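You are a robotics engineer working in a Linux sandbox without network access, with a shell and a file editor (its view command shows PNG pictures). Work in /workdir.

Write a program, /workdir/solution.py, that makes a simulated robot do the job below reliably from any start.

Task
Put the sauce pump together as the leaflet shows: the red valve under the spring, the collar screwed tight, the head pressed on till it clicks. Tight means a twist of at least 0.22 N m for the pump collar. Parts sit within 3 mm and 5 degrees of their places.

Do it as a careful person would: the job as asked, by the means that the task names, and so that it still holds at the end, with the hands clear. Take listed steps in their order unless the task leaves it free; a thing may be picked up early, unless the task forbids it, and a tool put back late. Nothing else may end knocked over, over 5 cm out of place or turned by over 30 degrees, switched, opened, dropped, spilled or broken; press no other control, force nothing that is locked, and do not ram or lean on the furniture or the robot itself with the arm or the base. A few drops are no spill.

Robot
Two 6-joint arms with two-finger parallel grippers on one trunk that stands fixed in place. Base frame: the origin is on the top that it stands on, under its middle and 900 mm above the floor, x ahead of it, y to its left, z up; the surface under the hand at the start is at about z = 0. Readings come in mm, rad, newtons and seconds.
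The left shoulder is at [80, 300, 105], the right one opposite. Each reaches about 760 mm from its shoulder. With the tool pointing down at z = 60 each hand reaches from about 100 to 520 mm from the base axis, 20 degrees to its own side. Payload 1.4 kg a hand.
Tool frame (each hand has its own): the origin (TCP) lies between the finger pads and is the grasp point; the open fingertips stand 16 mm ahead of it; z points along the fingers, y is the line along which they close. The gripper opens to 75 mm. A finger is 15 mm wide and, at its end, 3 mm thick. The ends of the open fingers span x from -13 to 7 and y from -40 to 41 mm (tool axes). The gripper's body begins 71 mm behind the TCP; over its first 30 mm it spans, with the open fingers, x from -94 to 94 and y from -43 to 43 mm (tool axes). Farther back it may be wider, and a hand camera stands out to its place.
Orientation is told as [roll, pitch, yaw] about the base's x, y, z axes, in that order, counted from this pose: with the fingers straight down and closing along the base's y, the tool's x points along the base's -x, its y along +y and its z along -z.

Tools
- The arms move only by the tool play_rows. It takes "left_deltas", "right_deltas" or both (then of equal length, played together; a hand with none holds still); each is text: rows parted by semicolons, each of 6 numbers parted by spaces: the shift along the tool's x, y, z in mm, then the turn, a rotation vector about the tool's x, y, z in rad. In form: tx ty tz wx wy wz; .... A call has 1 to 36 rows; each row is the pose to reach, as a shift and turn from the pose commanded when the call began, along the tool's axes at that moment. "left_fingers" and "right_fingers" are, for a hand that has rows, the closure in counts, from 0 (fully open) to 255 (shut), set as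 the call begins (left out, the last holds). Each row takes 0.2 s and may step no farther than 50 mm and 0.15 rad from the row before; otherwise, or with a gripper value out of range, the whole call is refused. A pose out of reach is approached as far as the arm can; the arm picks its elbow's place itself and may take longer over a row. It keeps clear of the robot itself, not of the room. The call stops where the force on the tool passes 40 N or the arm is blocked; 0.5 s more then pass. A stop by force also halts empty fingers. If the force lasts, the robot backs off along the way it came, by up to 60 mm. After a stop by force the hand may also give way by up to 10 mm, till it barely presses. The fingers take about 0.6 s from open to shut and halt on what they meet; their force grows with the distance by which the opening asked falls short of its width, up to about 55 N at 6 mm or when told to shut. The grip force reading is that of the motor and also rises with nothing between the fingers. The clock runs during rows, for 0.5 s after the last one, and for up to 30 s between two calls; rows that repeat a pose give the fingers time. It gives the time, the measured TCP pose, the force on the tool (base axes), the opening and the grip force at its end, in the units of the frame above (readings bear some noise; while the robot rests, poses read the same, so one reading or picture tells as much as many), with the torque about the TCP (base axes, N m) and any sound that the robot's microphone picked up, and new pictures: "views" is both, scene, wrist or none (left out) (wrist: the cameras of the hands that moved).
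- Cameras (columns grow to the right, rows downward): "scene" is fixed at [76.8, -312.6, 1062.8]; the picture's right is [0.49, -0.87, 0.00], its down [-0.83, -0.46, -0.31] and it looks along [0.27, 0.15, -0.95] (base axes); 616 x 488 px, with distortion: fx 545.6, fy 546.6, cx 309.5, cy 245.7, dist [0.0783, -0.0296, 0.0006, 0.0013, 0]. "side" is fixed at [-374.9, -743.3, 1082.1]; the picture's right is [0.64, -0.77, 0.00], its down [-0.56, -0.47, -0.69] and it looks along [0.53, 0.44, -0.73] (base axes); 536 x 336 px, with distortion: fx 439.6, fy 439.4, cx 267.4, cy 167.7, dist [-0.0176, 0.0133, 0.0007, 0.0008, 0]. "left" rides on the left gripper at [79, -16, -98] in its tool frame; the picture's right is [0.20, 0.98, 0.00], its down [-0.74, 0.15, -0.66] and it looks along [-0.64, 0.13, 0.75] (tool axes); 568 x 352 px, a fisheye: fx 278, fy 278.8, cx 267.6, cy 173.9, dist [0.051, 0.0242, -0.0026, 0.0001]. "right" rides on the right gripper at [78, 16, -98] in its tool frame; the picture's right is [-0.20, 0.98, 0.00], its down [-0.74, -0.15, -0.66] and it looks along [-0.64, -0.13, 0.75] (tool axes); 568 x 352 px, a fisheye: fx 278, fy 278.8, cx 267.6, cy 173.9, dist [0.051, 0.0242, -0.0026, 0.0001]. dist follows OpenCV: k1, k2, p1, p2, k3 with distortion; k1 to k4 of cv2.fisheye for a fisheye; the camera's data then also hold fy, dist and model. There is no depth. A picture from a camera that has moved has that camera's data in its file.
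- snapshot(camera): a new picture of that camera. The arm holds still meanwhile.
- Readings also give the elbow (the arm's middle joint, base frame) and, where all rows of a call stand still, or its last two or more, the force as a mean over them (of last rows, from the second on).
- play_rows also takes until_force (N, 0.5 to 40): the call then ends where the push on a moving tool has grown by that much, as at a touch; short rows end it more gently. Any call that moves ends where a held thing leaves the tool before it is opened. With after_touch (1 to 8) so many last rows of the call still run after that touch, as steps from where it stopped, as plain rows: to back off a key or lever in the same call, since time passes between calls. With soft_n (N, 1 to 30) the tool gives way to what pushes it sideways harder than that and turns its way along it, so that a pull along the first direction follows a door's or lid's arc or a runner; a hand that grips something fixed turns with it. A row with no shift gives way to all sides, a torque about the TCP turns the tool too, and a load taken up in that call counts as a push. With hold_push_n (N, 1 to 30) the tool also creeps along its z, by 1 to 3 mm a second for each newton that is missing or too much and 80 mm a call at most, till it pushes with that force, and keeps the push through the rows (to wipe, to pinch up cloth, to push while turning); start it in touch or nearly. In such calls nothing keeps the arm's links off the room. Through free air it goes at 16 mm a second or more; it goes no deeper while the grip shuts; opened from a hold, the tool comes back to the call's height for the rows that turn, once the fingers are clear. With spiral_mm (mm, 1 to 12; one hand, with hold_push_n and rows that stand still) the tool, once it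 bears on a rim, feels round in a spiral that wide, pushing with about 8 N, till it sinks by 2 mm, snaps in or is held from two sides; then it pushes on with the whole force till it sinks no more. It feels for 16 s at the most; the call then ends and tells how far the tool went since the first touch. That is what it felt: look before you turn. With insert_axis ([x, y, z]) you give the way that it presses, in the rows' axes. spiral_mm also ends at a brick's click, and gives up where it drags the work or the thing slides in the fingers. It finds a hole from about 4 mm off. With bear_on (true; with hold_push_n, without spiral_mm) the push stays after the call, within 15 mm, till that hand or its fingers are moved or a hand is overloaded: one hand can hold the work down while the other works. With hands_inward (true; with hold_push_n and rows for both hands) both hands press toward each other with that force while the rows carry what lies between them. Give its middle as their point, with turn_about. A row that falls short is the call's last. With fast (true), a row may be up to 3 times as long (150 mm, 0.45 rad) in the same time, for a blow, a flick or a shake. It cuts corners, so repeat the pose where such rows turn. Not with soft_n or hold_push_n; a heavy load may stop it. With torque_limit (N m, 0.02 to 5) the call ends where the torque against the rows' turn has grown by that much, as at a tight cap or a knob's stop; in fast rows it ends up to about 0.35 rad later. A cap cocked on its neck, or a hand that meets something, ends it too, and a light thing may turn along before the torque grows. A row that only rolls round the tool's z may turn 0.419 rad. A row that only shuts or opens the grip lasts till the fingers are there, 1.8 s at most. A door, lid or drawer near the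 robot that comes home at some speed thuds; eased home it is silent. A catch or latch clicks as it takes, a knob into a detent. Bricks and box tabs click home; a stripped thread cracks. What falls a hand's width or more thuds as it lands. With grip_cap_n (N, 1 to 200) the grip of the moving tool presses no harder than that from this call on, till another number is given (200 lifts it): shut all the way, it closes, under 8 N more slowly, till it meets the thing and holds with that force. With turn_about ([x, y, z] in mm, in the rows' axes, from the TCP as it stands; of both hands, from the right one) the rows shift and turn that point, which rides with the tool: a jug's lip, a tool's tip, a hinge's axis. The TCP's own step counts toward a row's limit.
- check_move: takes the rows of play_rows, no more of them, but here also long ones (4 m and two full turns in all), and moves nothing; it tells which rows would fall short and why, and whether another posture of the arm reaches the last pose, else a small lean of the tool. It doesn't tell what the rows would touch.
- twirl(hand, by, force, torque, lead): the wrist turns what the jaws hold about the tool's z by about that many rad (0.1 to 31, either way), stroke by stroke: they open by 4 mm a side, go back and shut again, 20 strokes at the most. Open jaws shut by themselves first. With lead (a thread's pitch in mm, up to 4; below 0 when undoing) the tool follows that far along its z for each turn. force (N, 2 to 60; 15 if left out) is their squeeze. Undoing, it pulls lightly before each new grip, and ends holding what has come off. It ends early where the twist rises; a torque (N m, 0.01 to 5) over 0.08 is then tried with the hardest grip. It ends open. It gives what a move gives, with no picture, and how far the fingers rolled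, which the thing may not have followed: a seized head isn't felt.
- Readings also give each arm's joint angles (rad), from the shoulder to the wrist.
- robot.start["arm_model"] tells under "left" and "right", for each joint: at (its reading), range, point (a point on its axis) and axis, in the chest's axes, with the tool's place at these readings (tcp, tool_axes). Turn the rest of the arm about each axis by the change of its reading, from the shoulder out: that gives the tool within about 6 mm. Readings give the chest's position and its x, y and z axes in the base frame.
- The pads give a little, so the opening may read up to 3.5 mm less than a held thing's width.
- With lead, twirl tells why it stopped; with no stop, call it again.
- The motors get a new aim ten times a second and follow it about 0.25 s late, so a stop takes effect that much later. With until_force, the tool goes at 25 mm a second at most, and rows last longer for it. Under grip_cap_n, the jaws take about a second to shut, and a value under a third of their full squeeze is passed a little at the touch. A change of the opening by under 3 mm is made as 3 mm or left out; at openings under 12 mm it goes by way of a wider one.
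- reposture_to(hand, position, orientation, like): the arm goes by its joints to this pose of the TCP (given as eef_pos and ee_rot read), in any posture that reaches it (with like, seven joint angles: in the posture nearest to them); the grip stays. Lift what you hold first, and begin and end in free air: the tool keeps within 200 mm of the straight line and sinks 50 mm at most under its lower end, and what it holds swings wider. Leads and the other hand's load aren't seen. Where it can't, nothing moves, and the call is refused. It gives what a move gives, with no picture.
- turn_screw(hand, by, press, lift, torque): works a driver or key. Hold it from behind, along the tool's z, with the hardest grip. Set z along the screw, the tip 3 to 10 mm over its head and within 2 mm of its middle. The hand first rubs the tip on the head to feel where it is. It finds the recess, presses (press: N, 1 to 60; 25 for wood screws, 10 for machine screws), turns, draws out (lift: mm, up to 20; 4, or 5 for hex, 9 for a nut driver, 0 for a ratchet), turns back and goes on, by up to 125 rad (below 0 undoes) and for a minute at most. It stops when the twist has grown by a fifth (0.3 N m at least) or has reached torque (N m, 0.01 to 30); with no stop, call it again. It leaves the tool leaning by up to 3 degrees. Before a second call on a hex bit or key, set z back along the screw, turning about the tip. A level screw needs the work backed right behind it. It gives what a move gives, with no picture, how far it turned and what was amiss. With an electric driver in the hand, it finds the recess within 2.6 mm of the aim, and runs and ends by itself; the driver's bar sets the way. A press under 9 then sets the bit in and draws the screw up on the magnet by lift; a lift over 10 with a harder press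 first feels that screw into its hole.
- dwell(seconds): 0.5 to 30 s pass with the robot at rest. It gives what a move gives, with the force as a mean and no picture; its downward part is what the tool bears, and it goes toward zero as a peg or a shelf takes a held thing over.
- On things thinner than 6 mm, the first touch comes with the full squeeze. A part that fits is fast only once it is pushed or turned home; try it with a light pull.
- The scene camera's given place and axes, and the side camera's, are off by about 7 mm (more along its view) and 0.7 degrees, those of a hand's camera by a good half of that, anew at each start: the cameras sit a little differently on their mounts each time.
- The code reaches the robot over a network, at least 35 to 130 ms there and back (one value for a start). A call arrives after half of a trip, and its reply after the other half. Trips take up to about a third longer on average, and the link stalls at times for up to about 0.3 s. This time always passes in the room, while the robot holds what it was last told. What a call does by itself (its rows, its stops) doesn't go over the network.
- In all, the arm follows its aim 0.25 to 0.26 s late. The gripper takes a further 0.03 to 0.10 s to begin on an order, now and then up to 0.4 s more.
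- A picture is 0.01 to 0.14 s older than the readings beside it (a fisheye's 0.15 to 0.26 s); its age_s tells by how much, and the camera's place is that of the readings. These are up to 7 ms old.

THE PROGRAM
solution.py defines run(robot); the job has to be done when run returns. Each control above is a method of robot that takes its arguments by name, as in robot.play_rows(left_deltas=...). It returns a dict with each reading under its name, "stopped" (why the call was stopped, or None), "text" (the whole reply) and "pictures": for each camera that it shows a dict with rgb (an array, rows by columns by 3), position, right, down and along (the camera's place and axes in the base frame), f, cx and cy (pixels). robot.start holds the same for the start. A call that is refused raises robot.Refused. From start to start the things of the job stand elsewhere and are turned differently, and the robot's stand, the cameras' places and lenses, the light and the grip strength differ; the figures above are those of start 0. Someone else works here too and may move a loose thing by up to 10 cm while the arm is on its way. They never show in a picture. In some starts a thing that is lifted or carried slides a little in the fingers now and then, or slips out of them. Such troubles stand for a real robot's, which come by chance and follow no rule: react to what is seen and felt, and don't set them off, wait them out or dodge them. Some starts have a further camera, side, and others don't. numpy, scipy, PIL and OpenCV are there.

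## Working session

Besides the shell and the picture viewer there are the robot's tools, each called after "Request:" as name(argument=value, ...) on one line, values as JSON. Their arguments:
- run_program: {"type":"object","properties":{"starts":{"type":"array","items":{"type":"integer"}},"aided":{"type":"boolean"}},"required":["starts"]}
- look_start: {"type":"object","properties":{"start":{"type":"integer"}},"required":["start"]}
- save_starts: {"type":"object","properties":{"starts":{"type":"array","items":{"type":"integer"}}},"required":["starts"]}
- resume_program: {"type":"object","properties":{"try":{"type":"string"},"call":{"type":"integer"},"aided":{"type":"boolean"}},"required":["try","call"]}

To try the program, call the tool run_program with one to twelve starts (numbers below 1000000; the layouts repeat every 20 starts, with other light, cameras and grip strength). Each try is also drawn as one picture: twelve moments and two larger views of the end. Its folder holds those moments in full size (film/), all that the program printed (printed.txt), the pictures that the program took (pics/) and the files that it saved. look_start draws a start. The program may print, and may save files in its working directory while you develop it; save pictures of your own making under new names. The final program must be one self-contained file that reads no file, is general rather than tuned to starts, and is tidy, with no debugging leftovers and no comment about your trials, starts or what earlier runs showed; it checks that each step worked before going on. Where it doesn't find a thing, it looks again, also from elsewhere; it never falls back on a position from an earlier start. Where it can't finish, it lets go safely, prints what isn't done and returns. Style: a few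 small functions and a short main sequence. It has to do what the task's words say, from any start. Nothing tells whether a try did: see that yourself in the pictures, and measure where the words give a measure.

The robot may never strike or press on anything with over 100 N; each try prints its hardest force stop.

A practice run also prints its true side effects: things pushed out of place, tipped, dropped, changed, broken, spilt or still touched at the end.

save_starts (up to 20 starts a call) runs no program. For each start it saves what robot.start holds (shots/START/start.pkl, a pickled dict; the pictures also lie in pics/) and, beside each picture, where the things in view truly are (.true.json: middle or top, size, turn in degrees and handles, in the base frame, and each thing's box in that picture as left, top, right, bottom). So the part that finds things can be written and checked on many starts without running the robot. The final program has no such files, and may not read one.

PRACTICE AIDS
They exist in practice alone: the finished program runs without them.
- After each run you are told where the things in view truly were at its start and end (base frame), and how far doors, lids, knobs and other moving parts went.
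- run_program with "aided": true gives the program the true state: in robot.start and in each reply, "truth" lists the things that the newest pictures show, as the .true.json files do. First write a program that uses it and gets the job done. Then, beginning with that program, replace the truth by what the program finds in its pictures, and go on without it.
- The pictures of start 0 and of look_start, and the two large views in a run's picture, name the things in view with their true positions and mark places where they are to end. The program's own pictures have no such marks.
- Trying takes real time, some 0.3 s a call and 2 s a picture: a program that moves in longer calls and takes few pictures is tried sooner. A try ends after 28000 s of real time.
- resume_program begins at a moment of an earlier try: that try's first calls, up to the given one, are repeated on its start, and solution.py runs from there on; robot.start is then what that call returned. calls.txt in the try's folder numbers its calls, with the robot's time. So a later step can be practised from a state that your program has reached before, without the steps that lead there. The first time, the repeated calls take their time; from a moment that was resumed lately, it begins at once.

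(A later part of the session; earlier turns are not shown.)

```bash
cd /workdir; cat src/a_core.py
```

```text
"""Puts the sauce pump together: lid, barrel, valve, spring, plunger, collar, two rings and the head.

Lengths are in mm and angles in rad. A pose is a 4x4 matrix in the base frame; most helpers also take stacks of them.
"""
import itertools
from dataclasses import dataclass, field, replace
from functools import cache, cached_property

import cv2
import numpy as np
from numpy.linalg import inv, norm
from scipy.spatial import ConvexHull
from scipy.spatial.transform import Rotation

X, Y, Z = np.eye(3)
DEG = np.pi / 180


class Trouble(Exception):
    """A step did not work out."""


# ---------------------------------------------------------------- geometry

def shift(vector):
    vector = np.asarray(vector, float)
    pose = np.tile(np.eye(4), vector.shape[:-1] + (1, 1))
    pose[..., :3, 3] = vector
    return pose


def turn(axis, angle):
    vector = np.asarray(angle, float)[..., None] * axis
    pose = shift(0 * vector)
    pose[..., :3, :3] = Rotation.from_rotvec(vector.reshape(-1, 3)).as_matrix().reshape(vector.shape + (3,))
    return pose


def from_row(row):
    """The pose for a shift and a rotation vector."""
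    return shift(row[..., :3]) @ turn(row[..., 3:], 1.0)


def to_row(pose):
    return np.concatenate([pose[..., :3, 3], Rotation.from_matrix(pose[..., :3, :3]).as_rotvec()], -1)


def place(pose):
    return pose[..., :3, 3]


def yaw(pose):
    return np.arctan2(pose[..., 1, 0], pose[..., 0, 0])


def tilt(pose):
    return np.arccos(np.clip(pose[..., 2, 2], -1, 1))


def apply(pose, points):
    return points @ np.swapaxes(pose[..., :3, :3], -1, -2) + pose[..., None, :3, 3]


def unit(vector):
    return vector / np.maximum(norm(vector, axis=-1, keepdims=True), 1e-9)


def wrap(angle, period=2 * np.pi):
    return (angle + period / 2) % period - period / 2


def grid(*values):
    return [mesh.ravel() for mesh in np.meshgrid(*values, indexing="ij")]


def robust_step(residuals, x, rounds=8):
    """Improves x, whose prior is the unit normal, by one linearisation; residuals well over 0.5 count as outliers."""
    here = residuals(x)
    slopes = np.transpose([(residuals(x + 1e-3 * axis) - here) / 1e-3 for axis in np.eye(len(x))])
    step = 0 * x
    for _ in range(rounds):
        weighted = slopes.T * (1 / (1 + ((here + slopes @ step) / 0.5) ** 2))
        step = -np.linalg.solve(weighted @ slopes + np.eye(len(x)), weighted @ here + x)
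    return x + step


def tool_pose(position, heading, lean, roll=0.0):
    """The fingers point down, swung by lean towards the compass direction heading."""
    return shift(position) @ turn(Z, heading) @ turn(Y, np.pi - lean) @ turn(Z, roll)


# ---------------------------------------------------------------- kinematics

SIDES = {"left": 1, "right": -1}
LOWEST = np.array([-2.58, -1.535, 0.035, -1.535, 0.035, -2.059])
HIGHEST = np.array([2.58, 2.059, 3.054, 1.535, 3.106, 2.059])
BACKLASH = np.array([0.04, 0.03, 0, 0.1, 0.18, 0.18]) * DEG  # how far a joint trails its reading
STICTION = np.array([0.08, 0.2, 0.12, 0.56, 0.53, 0.55]) * DEG  # how far the reading trails the command
COMPLIANCE = np.array([0.2, 0.18, 0.14, 2.1, 2.1, 2.1]) * DEG / 1000  # how far a joint yields to each N mm
RUN_UP = np.array([0.35, 0.5, 0.7, 0, 0, 0]) * DEG  # a swing that gets the big joints sliding
UPPER_ARM, FOREARM, WRIST, HAND = np.array([[0, 0, 264], [-60, 0, 245], [0, 0, 73.7], [44, 0, 166.5]])
PINCH = np.array([-1.0, 0, 8])  # the point of the pads that is laid on a part's axis
FINGERTIP = np.array([0, 0, 14.5])


def links(side, joints):
    """Frames of shoulder, elbow, forearm's end, wrist and tool; side is 1 for the left arm and -1 for the right."""
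    q = np.moveaxis(joints, -1, 0)
    shoulder = shift([60, 300 * side, 105]) @ turn(Z, -side * q[0]) @ shift(20 * X) @ turn(Y, q[1])
    elbow = shoulder @ shift(UPPER_ARM) @ turn(Y, q[2])
    forearm = elbow @ shift(FOREARM) @ turn(Y, q[3])
    wrist = forearm @ shift(WRIST) @ turn(X, side * (np.pi / 2 - q[4]))
    return shoulder, elbow, forearm, wrist, wrist @ turn(Z, -side * q[5]) @ shift(HAND)


def solve_joints(side, tool):
    """Inverse kinematics; NaN where the arm is too short."""
    wrist = place(tool @ shift(-HAND)) - [60, 300 * side, 105]
    heading = np.arctan2(wrist[..., 1], wrist[..., 0])
    axes = turn(Z, -heading) @ tool
    pitch = np.arctan2(axes[..., 0, 2], axes[..., 2, 2]) % (2 * np.pi)
    out = norm(wrist[..., :2], axis=-1) - 20 - WRIST[2] * np.sin(pitch)
    up = wrist[..., 2] - WRIST[2] * np.cos(pitch)
    a, b, crank = norm(UPPER_ARM), norm(FOREARM), np.arctan2(FOREARM[0], FOREARM[2])
    cosine = (out ** 2 + up ** 2 - a * a - b * b) / (2 * a * b)
    bend = np.arccos(np.where(abs(cosine) <= 1, cosine, np.nan))
    shoulder = np.arctan2(out, up) - np.arctan2(b * np.sin(bend), a + b * cosine)
    return np.stack([-side * heading, shoulder, bend - crank, pitch - shoulder - bend + crank,
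                     np.pi / 2 + side * np.arcsin(np.clip(axes[..., 1, 2], -1, 1)),
                     -side * np.arctan2(axes[..., 1, 0], axes[..., 1, 1])], -1)


# ---------------------------------------------------------------- cameras

def camera_pose(picture):
    pose = shift(picture["position"])
    pose[:3, :3] = Rotation.from_matrix(np.transpose([picture[key] for key in ("right", "down", "along")])).as_matrix()
    return pose


@dataclass(eq=False)
class View:
    """A picture with its camera's pose and with the joints, tool poses and openings of both arms at that moment."""
    camera: str
    picture: dict
    pose: np.ndarray
    joints: dict
    hands: dict
    balance: np.ndarray  # the gains that take the camera's colour cast away
    maps: dict = field(default_factory=dict)

    @cached_property
    def linear(self):
        return (self.picture["rgb"].astype(np.float32) / 255) ** 1.5

    def project(self, points, pose=None):
        pose = self.pose if pose is None else pose
        x, y, z = np.moveaxis((points - place(pose)) @ pose[:3, :3], -1, 0)
        lens = self.picture
        if lens["model"] == "fisheye":
            radius = np.hypot(x, y) + 1e-9
            angle = np.minimum(np.arctan2(radius, z), 1.6)
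            scale = angle * np.polyval([*lens["dist"][3::-1], 1], angle ** 2) / radius
            u, v = x * scale, y * scale
        else:
            k1, k2, p1, p2, k3 = lens["dist"]
            x, y = x / np.maximum(z, 1), y / np.maximum(z, 1)
            square = np.minimum(x * x + y * y, 1.5)
            scale = np.polyval([k3, k2, k1, 1], square)
            u = x * scale + 2 * p1 * x * y + p2 * (square + 2 * x * x)
            v = y * scale + 2 * p2 * x * y + p1 * (square + 2 * y * y)
        return np.stack([lens["f"] * u + lens["cx"], lens["fy"] * v + lens["cy"]], -1)

    def moved(self, move):
        """The same picture, with its camera and that camera's hand taken to lie elsewhere."""
        hands = {name: (move @ tool if name == self.camera else tool, opening) for name, (tool, opening) in self.hands.items()}
        return replace(self, pose=move @ self.pose, hands=hands)

    def rays(self, pixels):
        """Unit directions in the camera's frame."""
        lens = self.picture
        matrix = np.array([[lens["f"], 0, lens["cx"]], [0, lens["fy"], lens["cy"]], [0, 0, 1]])
        undistort = cv2.fisheye.undistortPoints if lens["model"] == "fisheye" else cv2.undistortPoints
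        flat = undistort(np.array(pixels, float).reshape(-1, 1, 2), matrix, np.array(lens["dist"], float))[:, 0]
        return unit(np.c_[flat, np.ones(len(flat))])


def sample(image, pixels):
    """Interpolated values; NaN outside the picture."""
    flat = np.ascontiguousarray(pixels, np.float32).reshape(-1, 2)
    rows = np.resize(flat, (len(flat) // 512 + 1, 512, 2))
    values = cv2.remap(image, rows, None, cv2.INTER_LINEAR, borderValue=[np.nan] * 4)
    return values.reshape(-1, *image.shape[2:])[:len(flat)].reshape(pixels.shape[:-1] + image.shape[2:])


def pixels_across(view, points, outwards, along, pose=None):
    """Pixels of edge points, and the edge's unit normals in the picture on the side that outwards points to."""
    pixels, out, ahead = (view.project(points + 0.2 * step, pose) for step in (0, outwards, along))
    normals = unit(ahead - pixels)[..., ::-1] * [1, -1]
    return pixels, normals * np.where(((out - pixels) * normals).sum(-1, keepdims=True) < 0, -1, 1)


def strongest_step(strength, offsets, spread):
    """For each row of edge strengths: the offset of the best peak near zero, and that peak's height."""
    strength = np.nan_to_num(strength)
    before, here, after = strength[:, :-2], strength[:, 1:-1], strength[:, 2:]
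    peaks = np.where((here >= before) & (here > after) & (before != 0) & (after != 0), np.maximum(here, 0), 0)
    best = np.arange(len(peaks)), (np.sqrt(peaks) * np.exp(-0.5 * (offsets[1:-1] / spread) ** 2)).argmax(1)
    bulge = np.minimum(before[best] - 2 * here[best] + after[best], -1e-9)
    fraction = np.clip(0.5 * (before[best] - after[best]) / bulge, -0.5, 0.5)
    return offsets[1:-1][best[1]] + fraction * (offsets[1] - offsets[0]), peaks[best]


# ---------------------------------------------------------------- arms

class ArmModel:
    """How an arm and its camera truly lie at given readings.

    The error holds 6 joint offsets, 6 numbers for the camera's mount, the shoulder's sag and a shift of the base."""

    def __init__(self, side, mount, error):
        self.side, self.mount, self.error = side, mount @ from_row(error[6:12]), error
        home = solve_joints(side, tool_pose([400, 297 * side, 130], 0, 0))
        wrong, right = place(links(side, np.array([home + self.offsets(home), home]))[-1])
        self.base = shift(error[13:] + right - wrong)

    def offsets(self, joints):
        return self.error[:6] + (self.error[12] + 0.002) * (np.sin(joints[..., 1:2]) - 0.3) * np.eye(6)[1]

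    def links(self, joints):
        return [self.base @ link for link in links(self.side, joints + self.offsets(joints))]

    def tool(self, joints):
        return self.links(joints)[-1]

    def solve(self, tool):
        joints = solve_joints(self.side, inv(self.base) @ tool)
        return joints - self.offsets(joints - self.error[:6])


def room(joints):
    """How far these joints are from the nearest limit."""
    return np.nan_to_num(np.minimum(joints - LOWEST, HIGHEST - joints).min(-1), nan=-9)


class Arm:
    """One arm: its readings, and moves to true poses."""

    def __init__(self, rig, name, side):
        self.rig, self.name, self.side = rig, name, side
        self.read_joints = solve_joints(side, self.read_pose())
        self.slack, self.extra = np.zeros((2, 6))  # the backlash taken up, and what commands have on top to beat friction
        self.aim = self.joints()  # where the present command takes the joints if nothing is in the way
        self.drawn_mount = inv(self.read_pose()) @ camera_pose(rig.robot.start["pictures"][name])
        self.model = ArmModel(side, self.drawn_mount, np.zeros(16))
        self.load = self.hold = self.source = None  # the part in the fingers, its pose in the tool's frame, where it was

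    def reading(self, key):
        return np.array(self.rig.reply[f"{self.name}_{key}"])

    def read_pose(self):
        roll, pitch, heading = self.reading("ee_rot")
        return shift(self.reading("eef_pos")) @ turn(Z, heading) @ turn(Y, pitch) @ turn(X, roll) @ turn(Y, np.pi)

    def update(self):
        moved = solve_joints(self.side, self.read_pose()) - self.read_joints
        self.slack, self.read_joints = np.clip(self.slack + moved, -BACKLASH, BACKLASH), self.read_joints + moved
        if self.load:
            self.load.pose = self.pose() @ self.hold

    def joints(self):
        return self.read_joints - self.slack

    def pose(self):
        return self.model.tool(self.joints())

    def opening(self):
        return float(self.reading("opening"))

    def rows(self, path, gain):
        """Text rows that lead through these joints, allowing for backlash and stiction."""
        most, commands = BACKLASH + STICTION, [self.aim + self.extra]
        for step, joints in zip(np.diff([self.aim, *path], axis=0), path):
            self.extra = np.clip(self.extra + gain * step, -most, most)
            commands.append(joints + self.extra)
        tools = links(self.side, np.array(commands))[-1]
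        return ";".join(" ".join(f"{value:.4f}" for value in row) for row in to_row(inv(tools[0]) @ tools[1:]))

    def play(self, path, opening=None, gain=6, trust=1.0, **options):
        """One call. Trust is how far the readings after it tell where the command lies; in touch they do not."""
        options[self.name + "_deltas"] = self.rows([*self.between(self.aim, path[0], 42), *path[1:]], gain)
        if opening is not None:
            options[self.name + "_fingers"] = int(round(255 * (1 - opening / 75)))
        reply = self.rig.call("play_rows", **options)
        if reply["stopped"]:
            self.extra, trust = self.slack, 1.0
        self.aim = path[-1] + trust * (self.joints() - path[-1])
        if self.load and self.opening() < 4:
            lost, self.load = self.load, None
            raise Trouble(f"the {lost.name} slipped out of the fingers")
        return reply

    def between(self, start, end, step=35.0):
        """Evenly spaced joints after start, up to end, close enough to be rows."""
        tools = links(self.side, np.linspace(start, end, 9))[-1]
        moves = to_row(inv(tools[:-1]) @ tools[1:])
        count = 8 * max(norm(moves[:, :3], axis=1).max() / step, norm(moves[:, 3:], axis=1).max() / 0.1)
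        return np.linspace(start, end, int(count) + 2)[1:]

    def swing(self, *waypoints, **options):
        """Goes through these joints."""
        corners = [self.joints(), *waypoints]
        path = np.vstack([self.between(a, b) for a, b in zip(corners, corners[1:])] + 2 * [corners[-1]])
        for begin in range(0, len(path), 32):
            reply = self.play(path[begin:begin + 32], **options)
            if reply["stopped"]:
                raise Trouble(f"the {self.name} arm was stopped on its way: {reply['stopped']}")

    def line(self, goal, step=15.0):
        """Joints along the straight way to a tool pose."""
        start = self.pose()
        move = to_row(inv(start) @ goal)
        count = min(30, int(max(norm(move[:3]) / step, norm(move[3:]) / 0.08)) + 1)
        path = self.model.solve(start @ from_row(np.linspace(0, 1, count + 1)[1:, None] * move))
        if np.isnan(path).any():
            raise Trouble(f"a place is out of the {self.name} arm's reach")
        return path

    def slide(self, goal, step=15.0, **options):
        path = self.line(goal, step)
        return self.play([*path, path[-1], path[-1]], **options)

    def at(self, point, joints=None):
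        """Where a point of the tool's frame is, or would be at these joints."""
        return place(self.model.tool(self.joints() if joints is None else joints) @ shift(point))

    def slopes(self, point):
        """How it moves with each joint."""
        return (self.at(point, self.joints() + 1e-4 * np.eye(6)) - self.at(point)) / 1e-4

    def reach(self, point, targets):
        """Joints that take it to these near places by shoulder and elbow alone; the wrist would stick."""
        joints, steps = np.tile(self.aim, (len(targets), 1)), inv(self.slopes(point)[:3])
        for _ in range(3):
            joints[:, :3] += (targets - self.at(point, joints)) @ steps
        return joints

    def settle(self, goal, point, step=15.0):
        """Goes straight to a tool pose, and corrects until this point of the tool's frame is in its place."""
        target = place(goal @ shift(point))
        self.slide(goal, step)
        for within in (1.0, 1.2, 1.5):
            if norm((target - self.at(point)) * [1, 1, 0.6]) > within:
                self.play(self.reach(point, [target] * 2), gain=2, soft_n=30)

    def arrive(self, point, target, onward=0.0):
        """Brings the point down to a place, and that much onward. The joints always come from the same side, so that
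        their friction always leaves them equally far behind."""
        above, *path = self.reach(point, target - np.outer([-6, *np.arange(0, onward, 2), onward], self.rig.up))
        run_up = np.copysign(np.maximum(abs(path[0] - above), RUN_UP), path[0] - above + 1e-4)
        self.play([*(path[0] - np.outer([1, 0.65, 0.35, 0.12], run_up)), *path, path[-1]], trust=0.7 * (not onward), soft_n=30)
        self.slack[:3] = np.copysign(BACKLASH, run_up)[:3]

    def wiggle(self, point, radius):
        """Feels about for an opening in a widening spiral, bearing down a little more as it goes, and comes back to its middle."""
        share = np.linspace(0, 1, 35)[1:]
        radii, angles = radius * np.minimum(0.3 + 0.9 * share, 5 - 5 * share), 11 * np.pi * share
        across = np.cross(self.rig.up, np.c_[radii * np.cos(angles), radii * np.sin(angles), 0 * share])
        self.play(self.reach(point, self.at(point) + across - np.outer(2.5 * share - 1, self.rig.up)), trust=0, soft_n=30)

    def push(self):
        return self.reading("ft_force") @ self.rig.up

    def lower(self, goal, point, force):
        """Goes straight down to a tool pose, pushing with about that force at the most, and then eases off.

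        The soft joints are wound up just as an upright force bends them. Returns how far the point stays above its goal."""
        def height(joints=None):
            return (self.at(point, joints) - place(goal @ shift(point))) @ up

        def line(level):
            return self.model.solve(shift(level * up) @ goal)

        up, options = self.rig.up, {"soft_n": 30} if force <= 15 else {}
        top, now = height(self.aim), height()
        astray, lag, sliding = self.aim - line(top), now - top, False
        for call in range(60):
            rises = self.slopes(point) @ up
            bend, give, spare = -COMPLIANCE * rises, COMPLIANCE @ rises ** 2, force - self.push()
            load = min(max(self.push() - 3, 0), max(lag - 1.5, 0) / give * 2)
            if now + 0.3 * load < 0.5 or lag > 2.5 and (spare < 0 or lag > 3 + 1.3 * force * give):
                break
            if sliding or lag < 2.5:
                stride, wind = np.clip(min(now / 2 - 4, spare / 2.5 + 3), 2, 6), 0
            else:
                stride, wind = 0, np.clip(0.6 * give * (spare + 2), 1.5, 6)
            level, wound = now - np.clip(lag, 0, 2) - stride, max(lag - 2, 0) + wind
            aim = line(level) + astray * np.clip(1 - (top - level) / 15, 0, 1) + wound * bend / give
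            self.play([aim] * 2, gain=0 if call else 6, trust=0, **options)
            sliding, now = now - height() > 0.65 * (stride + wind), height()
            lag = now - level + wound
        if lag > 2.5:
            self.ease_off()
        return height()

    def ease_off(self):
        """Takes the push off what the tool bears on; the readings rise as the arm's links straighten."""
        for _ in range(4):
            before = self.at(PINCH)
            self.play([self.joints()] * 2, gain=0, trust=0)
            if (self.at(PINCH) - before) @ self.rig.up < 1.5 and self.push() < 10:
                break

    def grip(self, opening, **options):
        return self.play([self.aim] * 4, opening, **options)


class Rig:
    """The robot with its newest readings."""

    def __init__(self, robot):
        self.robot, self.reply, self.up = robot, robot.start, Z  # up is the direction against which parts are pushed in
        self.arms = {name: Arm(self, name, side) for name, side in SIDES.items()}
        self.scene_error, self.balance = np.zeros(6), {camera: np.ones(3) for camera in ("scene", *SIDES)}

    def call(self, control, **options):
        try:
            self.reply = getattr(self.robot, control)(**options)
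        except self.robot.Refused as refusal:
            raise Trouble(f"{control} was refused: {refusal}") from refusal
        for arm in self.arms.values():
            arm.update()
        return self.reply

    def look(self, camera):
        picture = self.robot.snapshot(camera=camera)["pictures"][camera]
        if camera in self.arms:
            pose = self.arms[camera].pose() @ self.arms[camera].model.mount
        else:
            pose = camera_pose(picture) @ from_row(self.scene_error)
        return View(camera, picture, pose, {name: arm.joints() for name, arm in self.arms.items()},
                    {name: (arm.pose(), arm.opening()) for name, arm in self.arms.items()}, self.balance[camera])

    def other(self, arm):
        return self.arms["right" if arm.name == "left" else "left"]
```

```bash
cd /workdir; cat src/g_work.py
```

```text
# ---------------------------------------------------------------- handling parts

def plan_carry(bench, part):
    """The first carry of the best way to the pump, and whether it ends there or at a stop on the board."""
    @cache
    def stops():
        spots = free_spots(part, bench.board, things)
        return [np.concatenate(column) for column in
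                zip(*(stop for spot in spots for stop in stops_at(spot, arms, part, bench.board, grasps, things)))]

    arms, grasps, things, starts = bench.arms, grasps_of(part), bench.things(part), same_poses(part, part.pose)
    taking, step = [ease_at_rest(arms, start, grasps, things) for start in starts], len(SPINS) // part.turns
    at_pump = ease_at_pump(arms, part, bench.crock.pose, grasps, things)
    for steepest, count in ((60, 0), (60, 1), (110, 0), (60, 2), (110, 1), (110, 2)):
        ends = bench.crock.pose @ SPINS[::step]
        putting = spun(np.where(tilt(grasps.tools) > (180 - steepest) * DEG, at_pump, -np.inf))[::step]
        for _ in range(count):
            ends, leaving, retaking = stops()
            putting = leaving + (retaking + putting.max(0) + grasps.merits).max((1, 2, 3), keepdims=True)
        carry = best_carry(arms, grasps, starts, taking, ends, putting)
        if np.isfinite(carry.score):
            return carry, count == 0
    raise Trouble(f"the {part.name} lies where no hand can take it")


def approach(bench, arm, tool, thing, covers, point):
    """Brings the open hand near a tool pose; returns the move by which its own camera corrects a point of a thing."""
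    bench.park(bench.rig.other(arm))
    bench.travel(arm, arm.model.solve(tool @ shift(-BACK_OFF * Z)), opening=75)
    pose, score = glimpse(bench.look(arm.name), thing, point, covers + [bench.board])
    move = place(pose @ shift(point)) - place(thing.pose @ shift(point))
    if score < 0.18 or norm(move) > 9:
        raise Trouble(f"the {thing.name} is not where it was")
    return shift(move)


def close_on(arm, tool, width):
    arm.slide(tool @ shift(-14 * Z), opening=min(75, width + SPARE))
    arm.settle(tool, PINCH, 6)
    arm.grip(0)
    if not -5 < arm.opening() - width < 3:
        raise Trouble("the fingers did not close on the part as they should")


def take(bench, part, carry):
    arm = carry.arm
    start = approach(bench, arm, carry.start @ carry.tool, part.at(carry.start), bench.covers(part),
                     place(carry.tool @ shift(PINCH))) @ carry.start
    close_on(arm, start @ carry.tool, carry.width)
    hold = inv(arm.pose()) @ start
    arm.load, arm.source, arm.hold = part, start, shift(-Y * place(hold @ carry.tool @ shift(PINCH))[1]) @ hold


def let_go(arm):
    arm.load = None
    arm.grip(min(75, arm.opening() + SPARE))
    arm.slide(arm.pose() @ shift(-BACK_OFF * Z))


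def set_down(bench, arm, pose):
    tool = pose @ inv(arm.hold)
    bench.travel(arm, arm.model.solve(shift(LIFT * Z) @ tool))
    arm.settle(shift(12 * Z) @ tool, PINCH)
    arm.lower(shift(-6 * Z) @ tool, PINCH, 5)
    let_go(arm)


def watch(bench, arm, height):
    """Sets the other arm's camera on the pump, at right angles to this arm's."""
    target, other = place(bench.crock.pose @ shift(height * Z)), bench.rig.other(arm)
    side = np.cross(Z, place(arm.pose() @ arm.model.mount) - target)
    side *= np.sign(side @ (place(other.model.links(other.joints())[0]) - target))
    if not bench.take_post(other, target, 22 if height > 150 else 32, 170, side):
        raise Trouble("the other hand cannot watch the pump")


def both_views(bench, arm):
    return [bench.look(arm.name), bench.look(bench.rig.other(arm).name)]


def sight_part(views, part, pivot, covers):
    """A part's pose in two pictures, of which the second is made to agree with the first; None if they do not show it."""
    for wide in (1, 3):
        pose, _ = glimpse(views[0], part, pivot, covers, 1.5 * wide, 1.5 * wide)
        other, _ = glimpse(views[1], part.at(pose), pivot, covers, 2 + wide, 2 * wide)
        second = views[1].moved(shift(place((pose - other) @ shift(pivot))))
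        loose = freedoms((0.7, 0.7, 0.7), (2 * wide, 2 * wide, 2 * (part.turns < 24)), pivot)
        pose, score = fit([views[0], second], part.at(pose), loose, covers, (1, 0.4, 0.15), 0.2)
        if score > 0.27 - 0.02 * wide:
            views[1] = second
            return pose
    return None


def sight_target(bench, views, target, point):
    """Finds a point of a part of the pump in two pictures; the plunger may lean by itself, all else moves as one."""
    covers, wobbly = bench.covers(target), target.name == "plunger"
    for wide in (1, 2.5):
        loose = freedoms(wide * np.array([2.5, 2.5, 1.5]), wide * (2.5 * (X + Y) if wobbly else 1.5 * (target.turns < 24) * Z), 10 * Z)
        pose, score = fit(views, target, loose, covers)
        if score > 0.22:
            break
    if score < 0.1 or target is bench.crock and norm(place(pose - target.pose)) > 9:
        raise Trouble(f"the {target.name} is not where it was")
    if target is not bench.crock:  # its glaze mirrors the board, so it shows less exactly from here than from above
        seen = [place(glimpse(view, target.at(pose), point, covers, 1.5, wobbly)[0] @ shift(point)) for view in views]
        pose = shift(cross_sights(views, seen) - place(pose @ shift(point))) @ pose
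        if wobbly:
            target.pose = pose
        else:
            bench.move_pump(pose @ inv(target.pose))


def sight(bench, arm, gate, entered=False):
    """With both hands' cameras: brings the poses of the held part and of its gate's target up to date, as this arm has them."""
    part, views = arm.load, both_views(bench, arm)
    pose = sight_part(views, part, place(inv(arm.hold) @ shift(PINCH))[2] * Z, bench.covers(part))
    if pose is not None:
        part.pose, arm.hold = pose, inv(arm.pose()) @ pose
        if not entered:
            sight_target(bench, views, bench.parts[gate.target], gate.other * Z)
    elif not entered:
        raise Trouble(f"the {part.name} is not in the fingers as it should be")


def offset(bench, part, gate):
    """Where the part's rim is, seen from the rim that it has to pass, in the crock's axes."""
    return place(part.pose @ shift(gate.own * Z) - bench.parts[gate.target].pose @ shift(gate.other * Z)) @ bench.crock.pose[:3, :3]


def tool_at(bench, arm, gate, spin, away):
    """The tool's pose that holds the part upright, with its rim this far from the gate's."""
    at_gate = shift(place(bench.parts[gate.target].pose @ shift(gate.other * Z) - bench.crock.pose)) @ bench.crock.pose
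    return at_gate @ shift(away - gate.own * Z) @ spin @ inv(arm.hold)


def line_up(bench, arm, gate, spin, away):
    """Brings the held part just over a gate."""
    for within in (0.9, 1.2, 1.5, 1.5):
        goal, point = tool_at(bench, arm, gate, spin, away), place(arm.hold @ shift(gate.own * Z))
        if norm(to_row(inv(arm.pose()) @ goal) / [8, 8, 8, 0.025, 0.025, 0.025]) > 1:
            arm.slide(goal)
        arm.arrive(point, place(goal @ shift(point)))
        sight(bench, arm, gate)
        if norm((offset(bench, arm.load, gate) - away) * [1, 1, 0.25]) < within and tilt(inv(bench.crock.pose) @ arm.load.pose) < 2.5 * DEG:
            break


def enter(bench, arm, gate, spin, away):
    """Lowers the held part through a gate, feeling about if it meets the rim of a loose fit; tells whether it is through."""
    def lower():
        return arm.lower(tool_at(bench, arm, gate, spin, offset(bench, part, gate) * [1, 1, 0] - gate.depth * Z), point, gate.force)

    part, point = arm.load, place(arm.hold @ shift(gate.own * Z))
    arm.arrive(point, place(tool_at(bench, arm, gate, spin, away) @ shift(point)), HOVER + gate.narrows + 2)
    left, enough = lower(), min(0.45 * gate.depth, 5)
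    for radius in (3.5, 5):
        if left > 0.6 * enough and gate.force < 10:
            arm.wiggle(point, radius)
            left = lower()
    sight(bench, arm, gate, entered=True)
    return max(left, offset(bench, part, gate)[2] + gate.depth) < enough


def insert(bench, arm, spin):
    """Leads the held part through its gates, lifting it and looking again whenever it stays on a rim."""
    part = arm.load
    bench.travel(arm, arm.model.solve(bench.crock.pose @ spin @ shift(arrival(part) * Z) @ inv(arm.hold)))
    watch(bench, arm, part.mouth)
    sight(bench, arm, part.gates[0])
    for gate in part.gates:
        for attempt in range(8):
            away = np.sqrt(max(attempt - 1, 0)) * turn(Z, 2.4 * attempt)[:3, 0] / 2 + (HOVER + gate.blocked * (attempt == 0)) * Z
            turned = spin @ turn(Z, DEG * np.sign(attempt) * (-1) ** attempt * (part.name == "lid"))
            line_up(bench, arm, gate, turned, away)
            if enter(bench, arm, gate, turned, away):
                break
            arm.slide(shift((HOVER + 6 - offset(bench, part, gate)[2]) * bench.rig.up) @ arm.pose())
        else:
            raise Trouble(f"the {part.name} does not go in")


def push_down(bench, arm, spin):
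    """Takes the held part down the pump as far as the fingers can, leaves it there and looks how it sits."""
    part, low = arm.load, lowest_hold(arm.load, inv(arm.hold))
    goal = place(inv(bench.crock.pose) @ part.pose) * [1, 1, 0] + (low - (12 if low == part.seat else 4)) * Z
    arm.lower(bench.crock.pose @ shift(goal) @ spin @ inv(arm.hold), place(arm.hold), part.force)
    let_go(arm)
    if part.name not in SUNK:
        inspect(bench, arm, part)


def inspect(bench, arm, part):
    """Finds how a part sits on the pump, against the collar or the lid."""
    mark = bench.parts["collar" if bench.parts["collar"] in bench.fitted else "lid"]
    watch(bench, arm, (part.seat + part.grips[0][0] + mark.seat + 20) / 2)
    views, pivot, height = both_views(bench, arm), 20 * Z, max(bench.height(part), part.seat)
    if part is not mark:
        part.pose = bench.crock.pose @ turn(Z, yaw(inv(bench.crock.pose) @ part.pose)) @ shift(height * Z)
    pose = sight_part(views, mark, pivot, bench.covers(mark))
    if pose is None:
        raise Trouble(f"the {mark.name} is not where it should be")
    if part is not mark:
        move = shift(place((pose - mark.pose) @ shift(pivot)))
        bench.move_pump(move)
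        loose = freedoms((1, 1, 4), (part.lean / 2, part.lean / 2, 3 * (part.turns < 24)), part.middle)
        pose, score = fit(views, part.at(move @ part.pose), loose, bench.covers(part), (1, 0.4, 0.15), 0.3)
        if score < 0.15:
            raise Trouble(f"the {part.name} is not to be seen on the pump")
    part.pose = pose


def bring(bench, part):
    """Puts a loose part on the pump, or else lays it where that can be done from."""
    carry, to_pump = plan_carry(bench, part)
    take(bench, part, carry)
    carry.arm.slide(shift(LIFT * Z) @ carry.arm.pose(), 8)
    if to_pump:
        spin = inv(bench.crock.pose) @ carry.end
        insert(bench, carry.arm, spin)
        push_down(bench, carry.arm, spin)
    else:
        set_down(bench, carry.arm, carry.end)
        bench.find_again(part)


def push_again(bench, part):
    """Takes a new hold of a part that is on the pump but not home."""
    grasps, things, crock = grasps_of(part), bench.things(part), bench.crock.pose
    start = part.pose if part.turns < 24 else crock @ shift(bench.height(part) * Z)
    end = crock @ turn(Z, yaw(inv(crock) @ start) - wrap(yaw(inv(crock) @ start), 2 * np.pi / part.turns))
    carry = best_carry(bench.arms, grasps, [start], [ease_at_rest(bench.arms, start, grasps, things)],
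                       [end], ease_at_pump(bench.arms, part, end, grasps, things)[None])
    if not np.isfinite(carry.score):
        raise Trouble(f"no hand can push the {part.name} home")
    take(bench, part, carry)
    push_down(bench, carry.arm, inv(crock) @ end)


def press(bench, barrel):
    """Presses the barrel home, with the fingertips on its rim."""
    lid, clear, low = bench.parts["lid"], bench.height(barrel) + barrel.length + 20, BARREL_TOP - 6
    options = axis_grasps(bench.arms, bench.crock.pose, (clear + 6, low + 12), 30, bench.things(barrel))
    arm, tools, scores = max(options, key=lambda option: option[2].max())
    if not np.isfinite(scores.max()):
        raise Trouble("no hand can press on the barrel")
    tool, up = tools[scores.argmax()], bench.rig.up
    bench.move_pump(approach(bench, arm, tool, lid, bench.covers(lid), 20 * Z))
    aim = shift(place(bench.crock.pose - tool @ shift(FINGERTIP))) @ tool
    arm.slide(shift(clear * up) @ aim, opening=24)
    arm.settle(shift((clear - 8) * up) @ aim, FINGERTIP)
    left = arm.lower(shift(low * up) @ aim, FINGERTIP, barrel.force)
    barrel.pose = bench.crock.pose @ shift((low + left - 2 - barrel.length) * Z)
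    arm.slide(shift(15 * Z) @ arm.pose())
    arm.slide(arm.pose() @ shift(-35 * Z), opening=75)
    inspect(bench, arm, barrel)


def turn_stroke(arm, path):
    """Turns what the fingers hold along these joints, at last in small steps; tells whether it took a firm twist."""
    path = path + arm.aim - path[0]
    stopped = arm.play([*path[1:], path[-1]], torque_limit=0.3)["stopped"]
    for _ in range(10 if stopped else 0):
        at = norm(path - arm.aim, axis=1).argmin()
        if arm.reading("torque") @ arm.rig.up > TIGHT or at == len(path) - 1:
            break
        arm.play([arm.aim + (path[at + 1] - path[at]) / 2] * 2, trust=0)
    tight = arm.reading("torque") @ arm.rig.up > TIGHT
    arm.play([arm.joints()] * 2)
    return tight


def screw_tight(bench, collar):
    """Turns the collar stroke by stroke, with the hand leaning past the stem, until it takes a firm twist."""
    def sweep(option):
        runs = np.isfinite(np.tile(option[2], 2))
        lengths = [np.argmin(np.append(runs[start:start + 25], False)) for start in range(72)]
        start = max(range(72), key=lambda start: (lengths[start], np.tile(option[2], 2)[start:start + lengths[start]].sum()))
        return option[0], option[1][np.arange(start, start + lengths[start])[::-1] % 72]

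    options = axis_grasps(bench.arms, bench.crock.pose, [127], 58, bench.things(collar))
    arm, tools = max(map(sweep, options), key=lambda option: len(option[1]))
    if len(tools) < 6:
        raise Trouble("no hand has room to turn the collar")
    tools = approach(bench, arm, tools[len(tools) // 2], collar, bench.covers(collar), collar.middle) @ tools
    path = arm.model.solve(tools)
    arm.slide(tools[len(tools) // 2], opening=58)
    for _ in range(int(1700 / (5 * len(tools) - 5))):
        arm.play(path[norm(path - arm.joints(), axis=1).argmin()::-1])
        arm.settle(tools[0], PINCH)
        arm.grip(0)
        arm.slide(shift(-1.5 * bench.rig.up) @ arm.pose(), trust=0)
        tight = turn_stroke(arm, path)
        arm.grip(58)
        if tight:
            arm.slide(arm.pose() @ shift(-BACK_OFF * Z), opening=75)
            collar.pose = bench.crock.pose @ shift((collar.seat + 1) * Z)
            return arm
    raise Trouble("the collar does not come tight")


def is_home(bench, part):
    local = inv(bench.crock.pose) @ part.pose
    level = abs(local[2, 2]) > np.cos(part.lean * DEG)
    return bench.height(part) < part.seat + part.spare and level and (part.turns > 1 or abs(yaw(local)) < 3 * DEG)


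def free_hands(bench):
    """Leaves what a hand holds on the pump if it is there, or else where it came from."""
    for arm in bench.arms:
        arm.ease_off()
        if arm.load and not bench.on_pump(arm.load):
            arm.slide(shift(np.clip(arrival(arm.load) - bench.height(arm.load), 0, LIFT) * Z) @ arm.pose())
            set_down(bench, arm, arm.source)
        elif arm.load or arm.opening() < 70:
            let_go(arm)


def mount(bench, part):
    """Gets a part into its place, and looks afresh whenever something goes wrong on the way."""
    troubled = False
    for _ in range(10):
        try:
            if troubled:
                free_hands(bench)
                bench.survey_again(part)
            troubled, tight = False, part.name != "collar"
            if not bench.on_pump(part):
                bring(bench, part)
            elif part.name == "barrel":
                press(bench, part)
            elif part.name == "collar" and bench.height(part) < part.free:
                inspect(bench, screw_tight(bench, part), part)
                tight = True
            elif not is_home(bench, part):
                push_again(bench, part)
            if bench.on_pump(part) and is_home(bench, part) and tight:
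                bench.fitted.append(part)
                for done in bench.fitted[:-1] if part.name in SUNK else bench.fitted:
                    done.pose = bench.crock.pose @ shift(done.seat * Z)
                return
        except Trouble as trouble:
            print(f"Looking again, as {trouble}.")
            troubled = True
    raise Trouble(f"the {part.name} would not go into its place")
```

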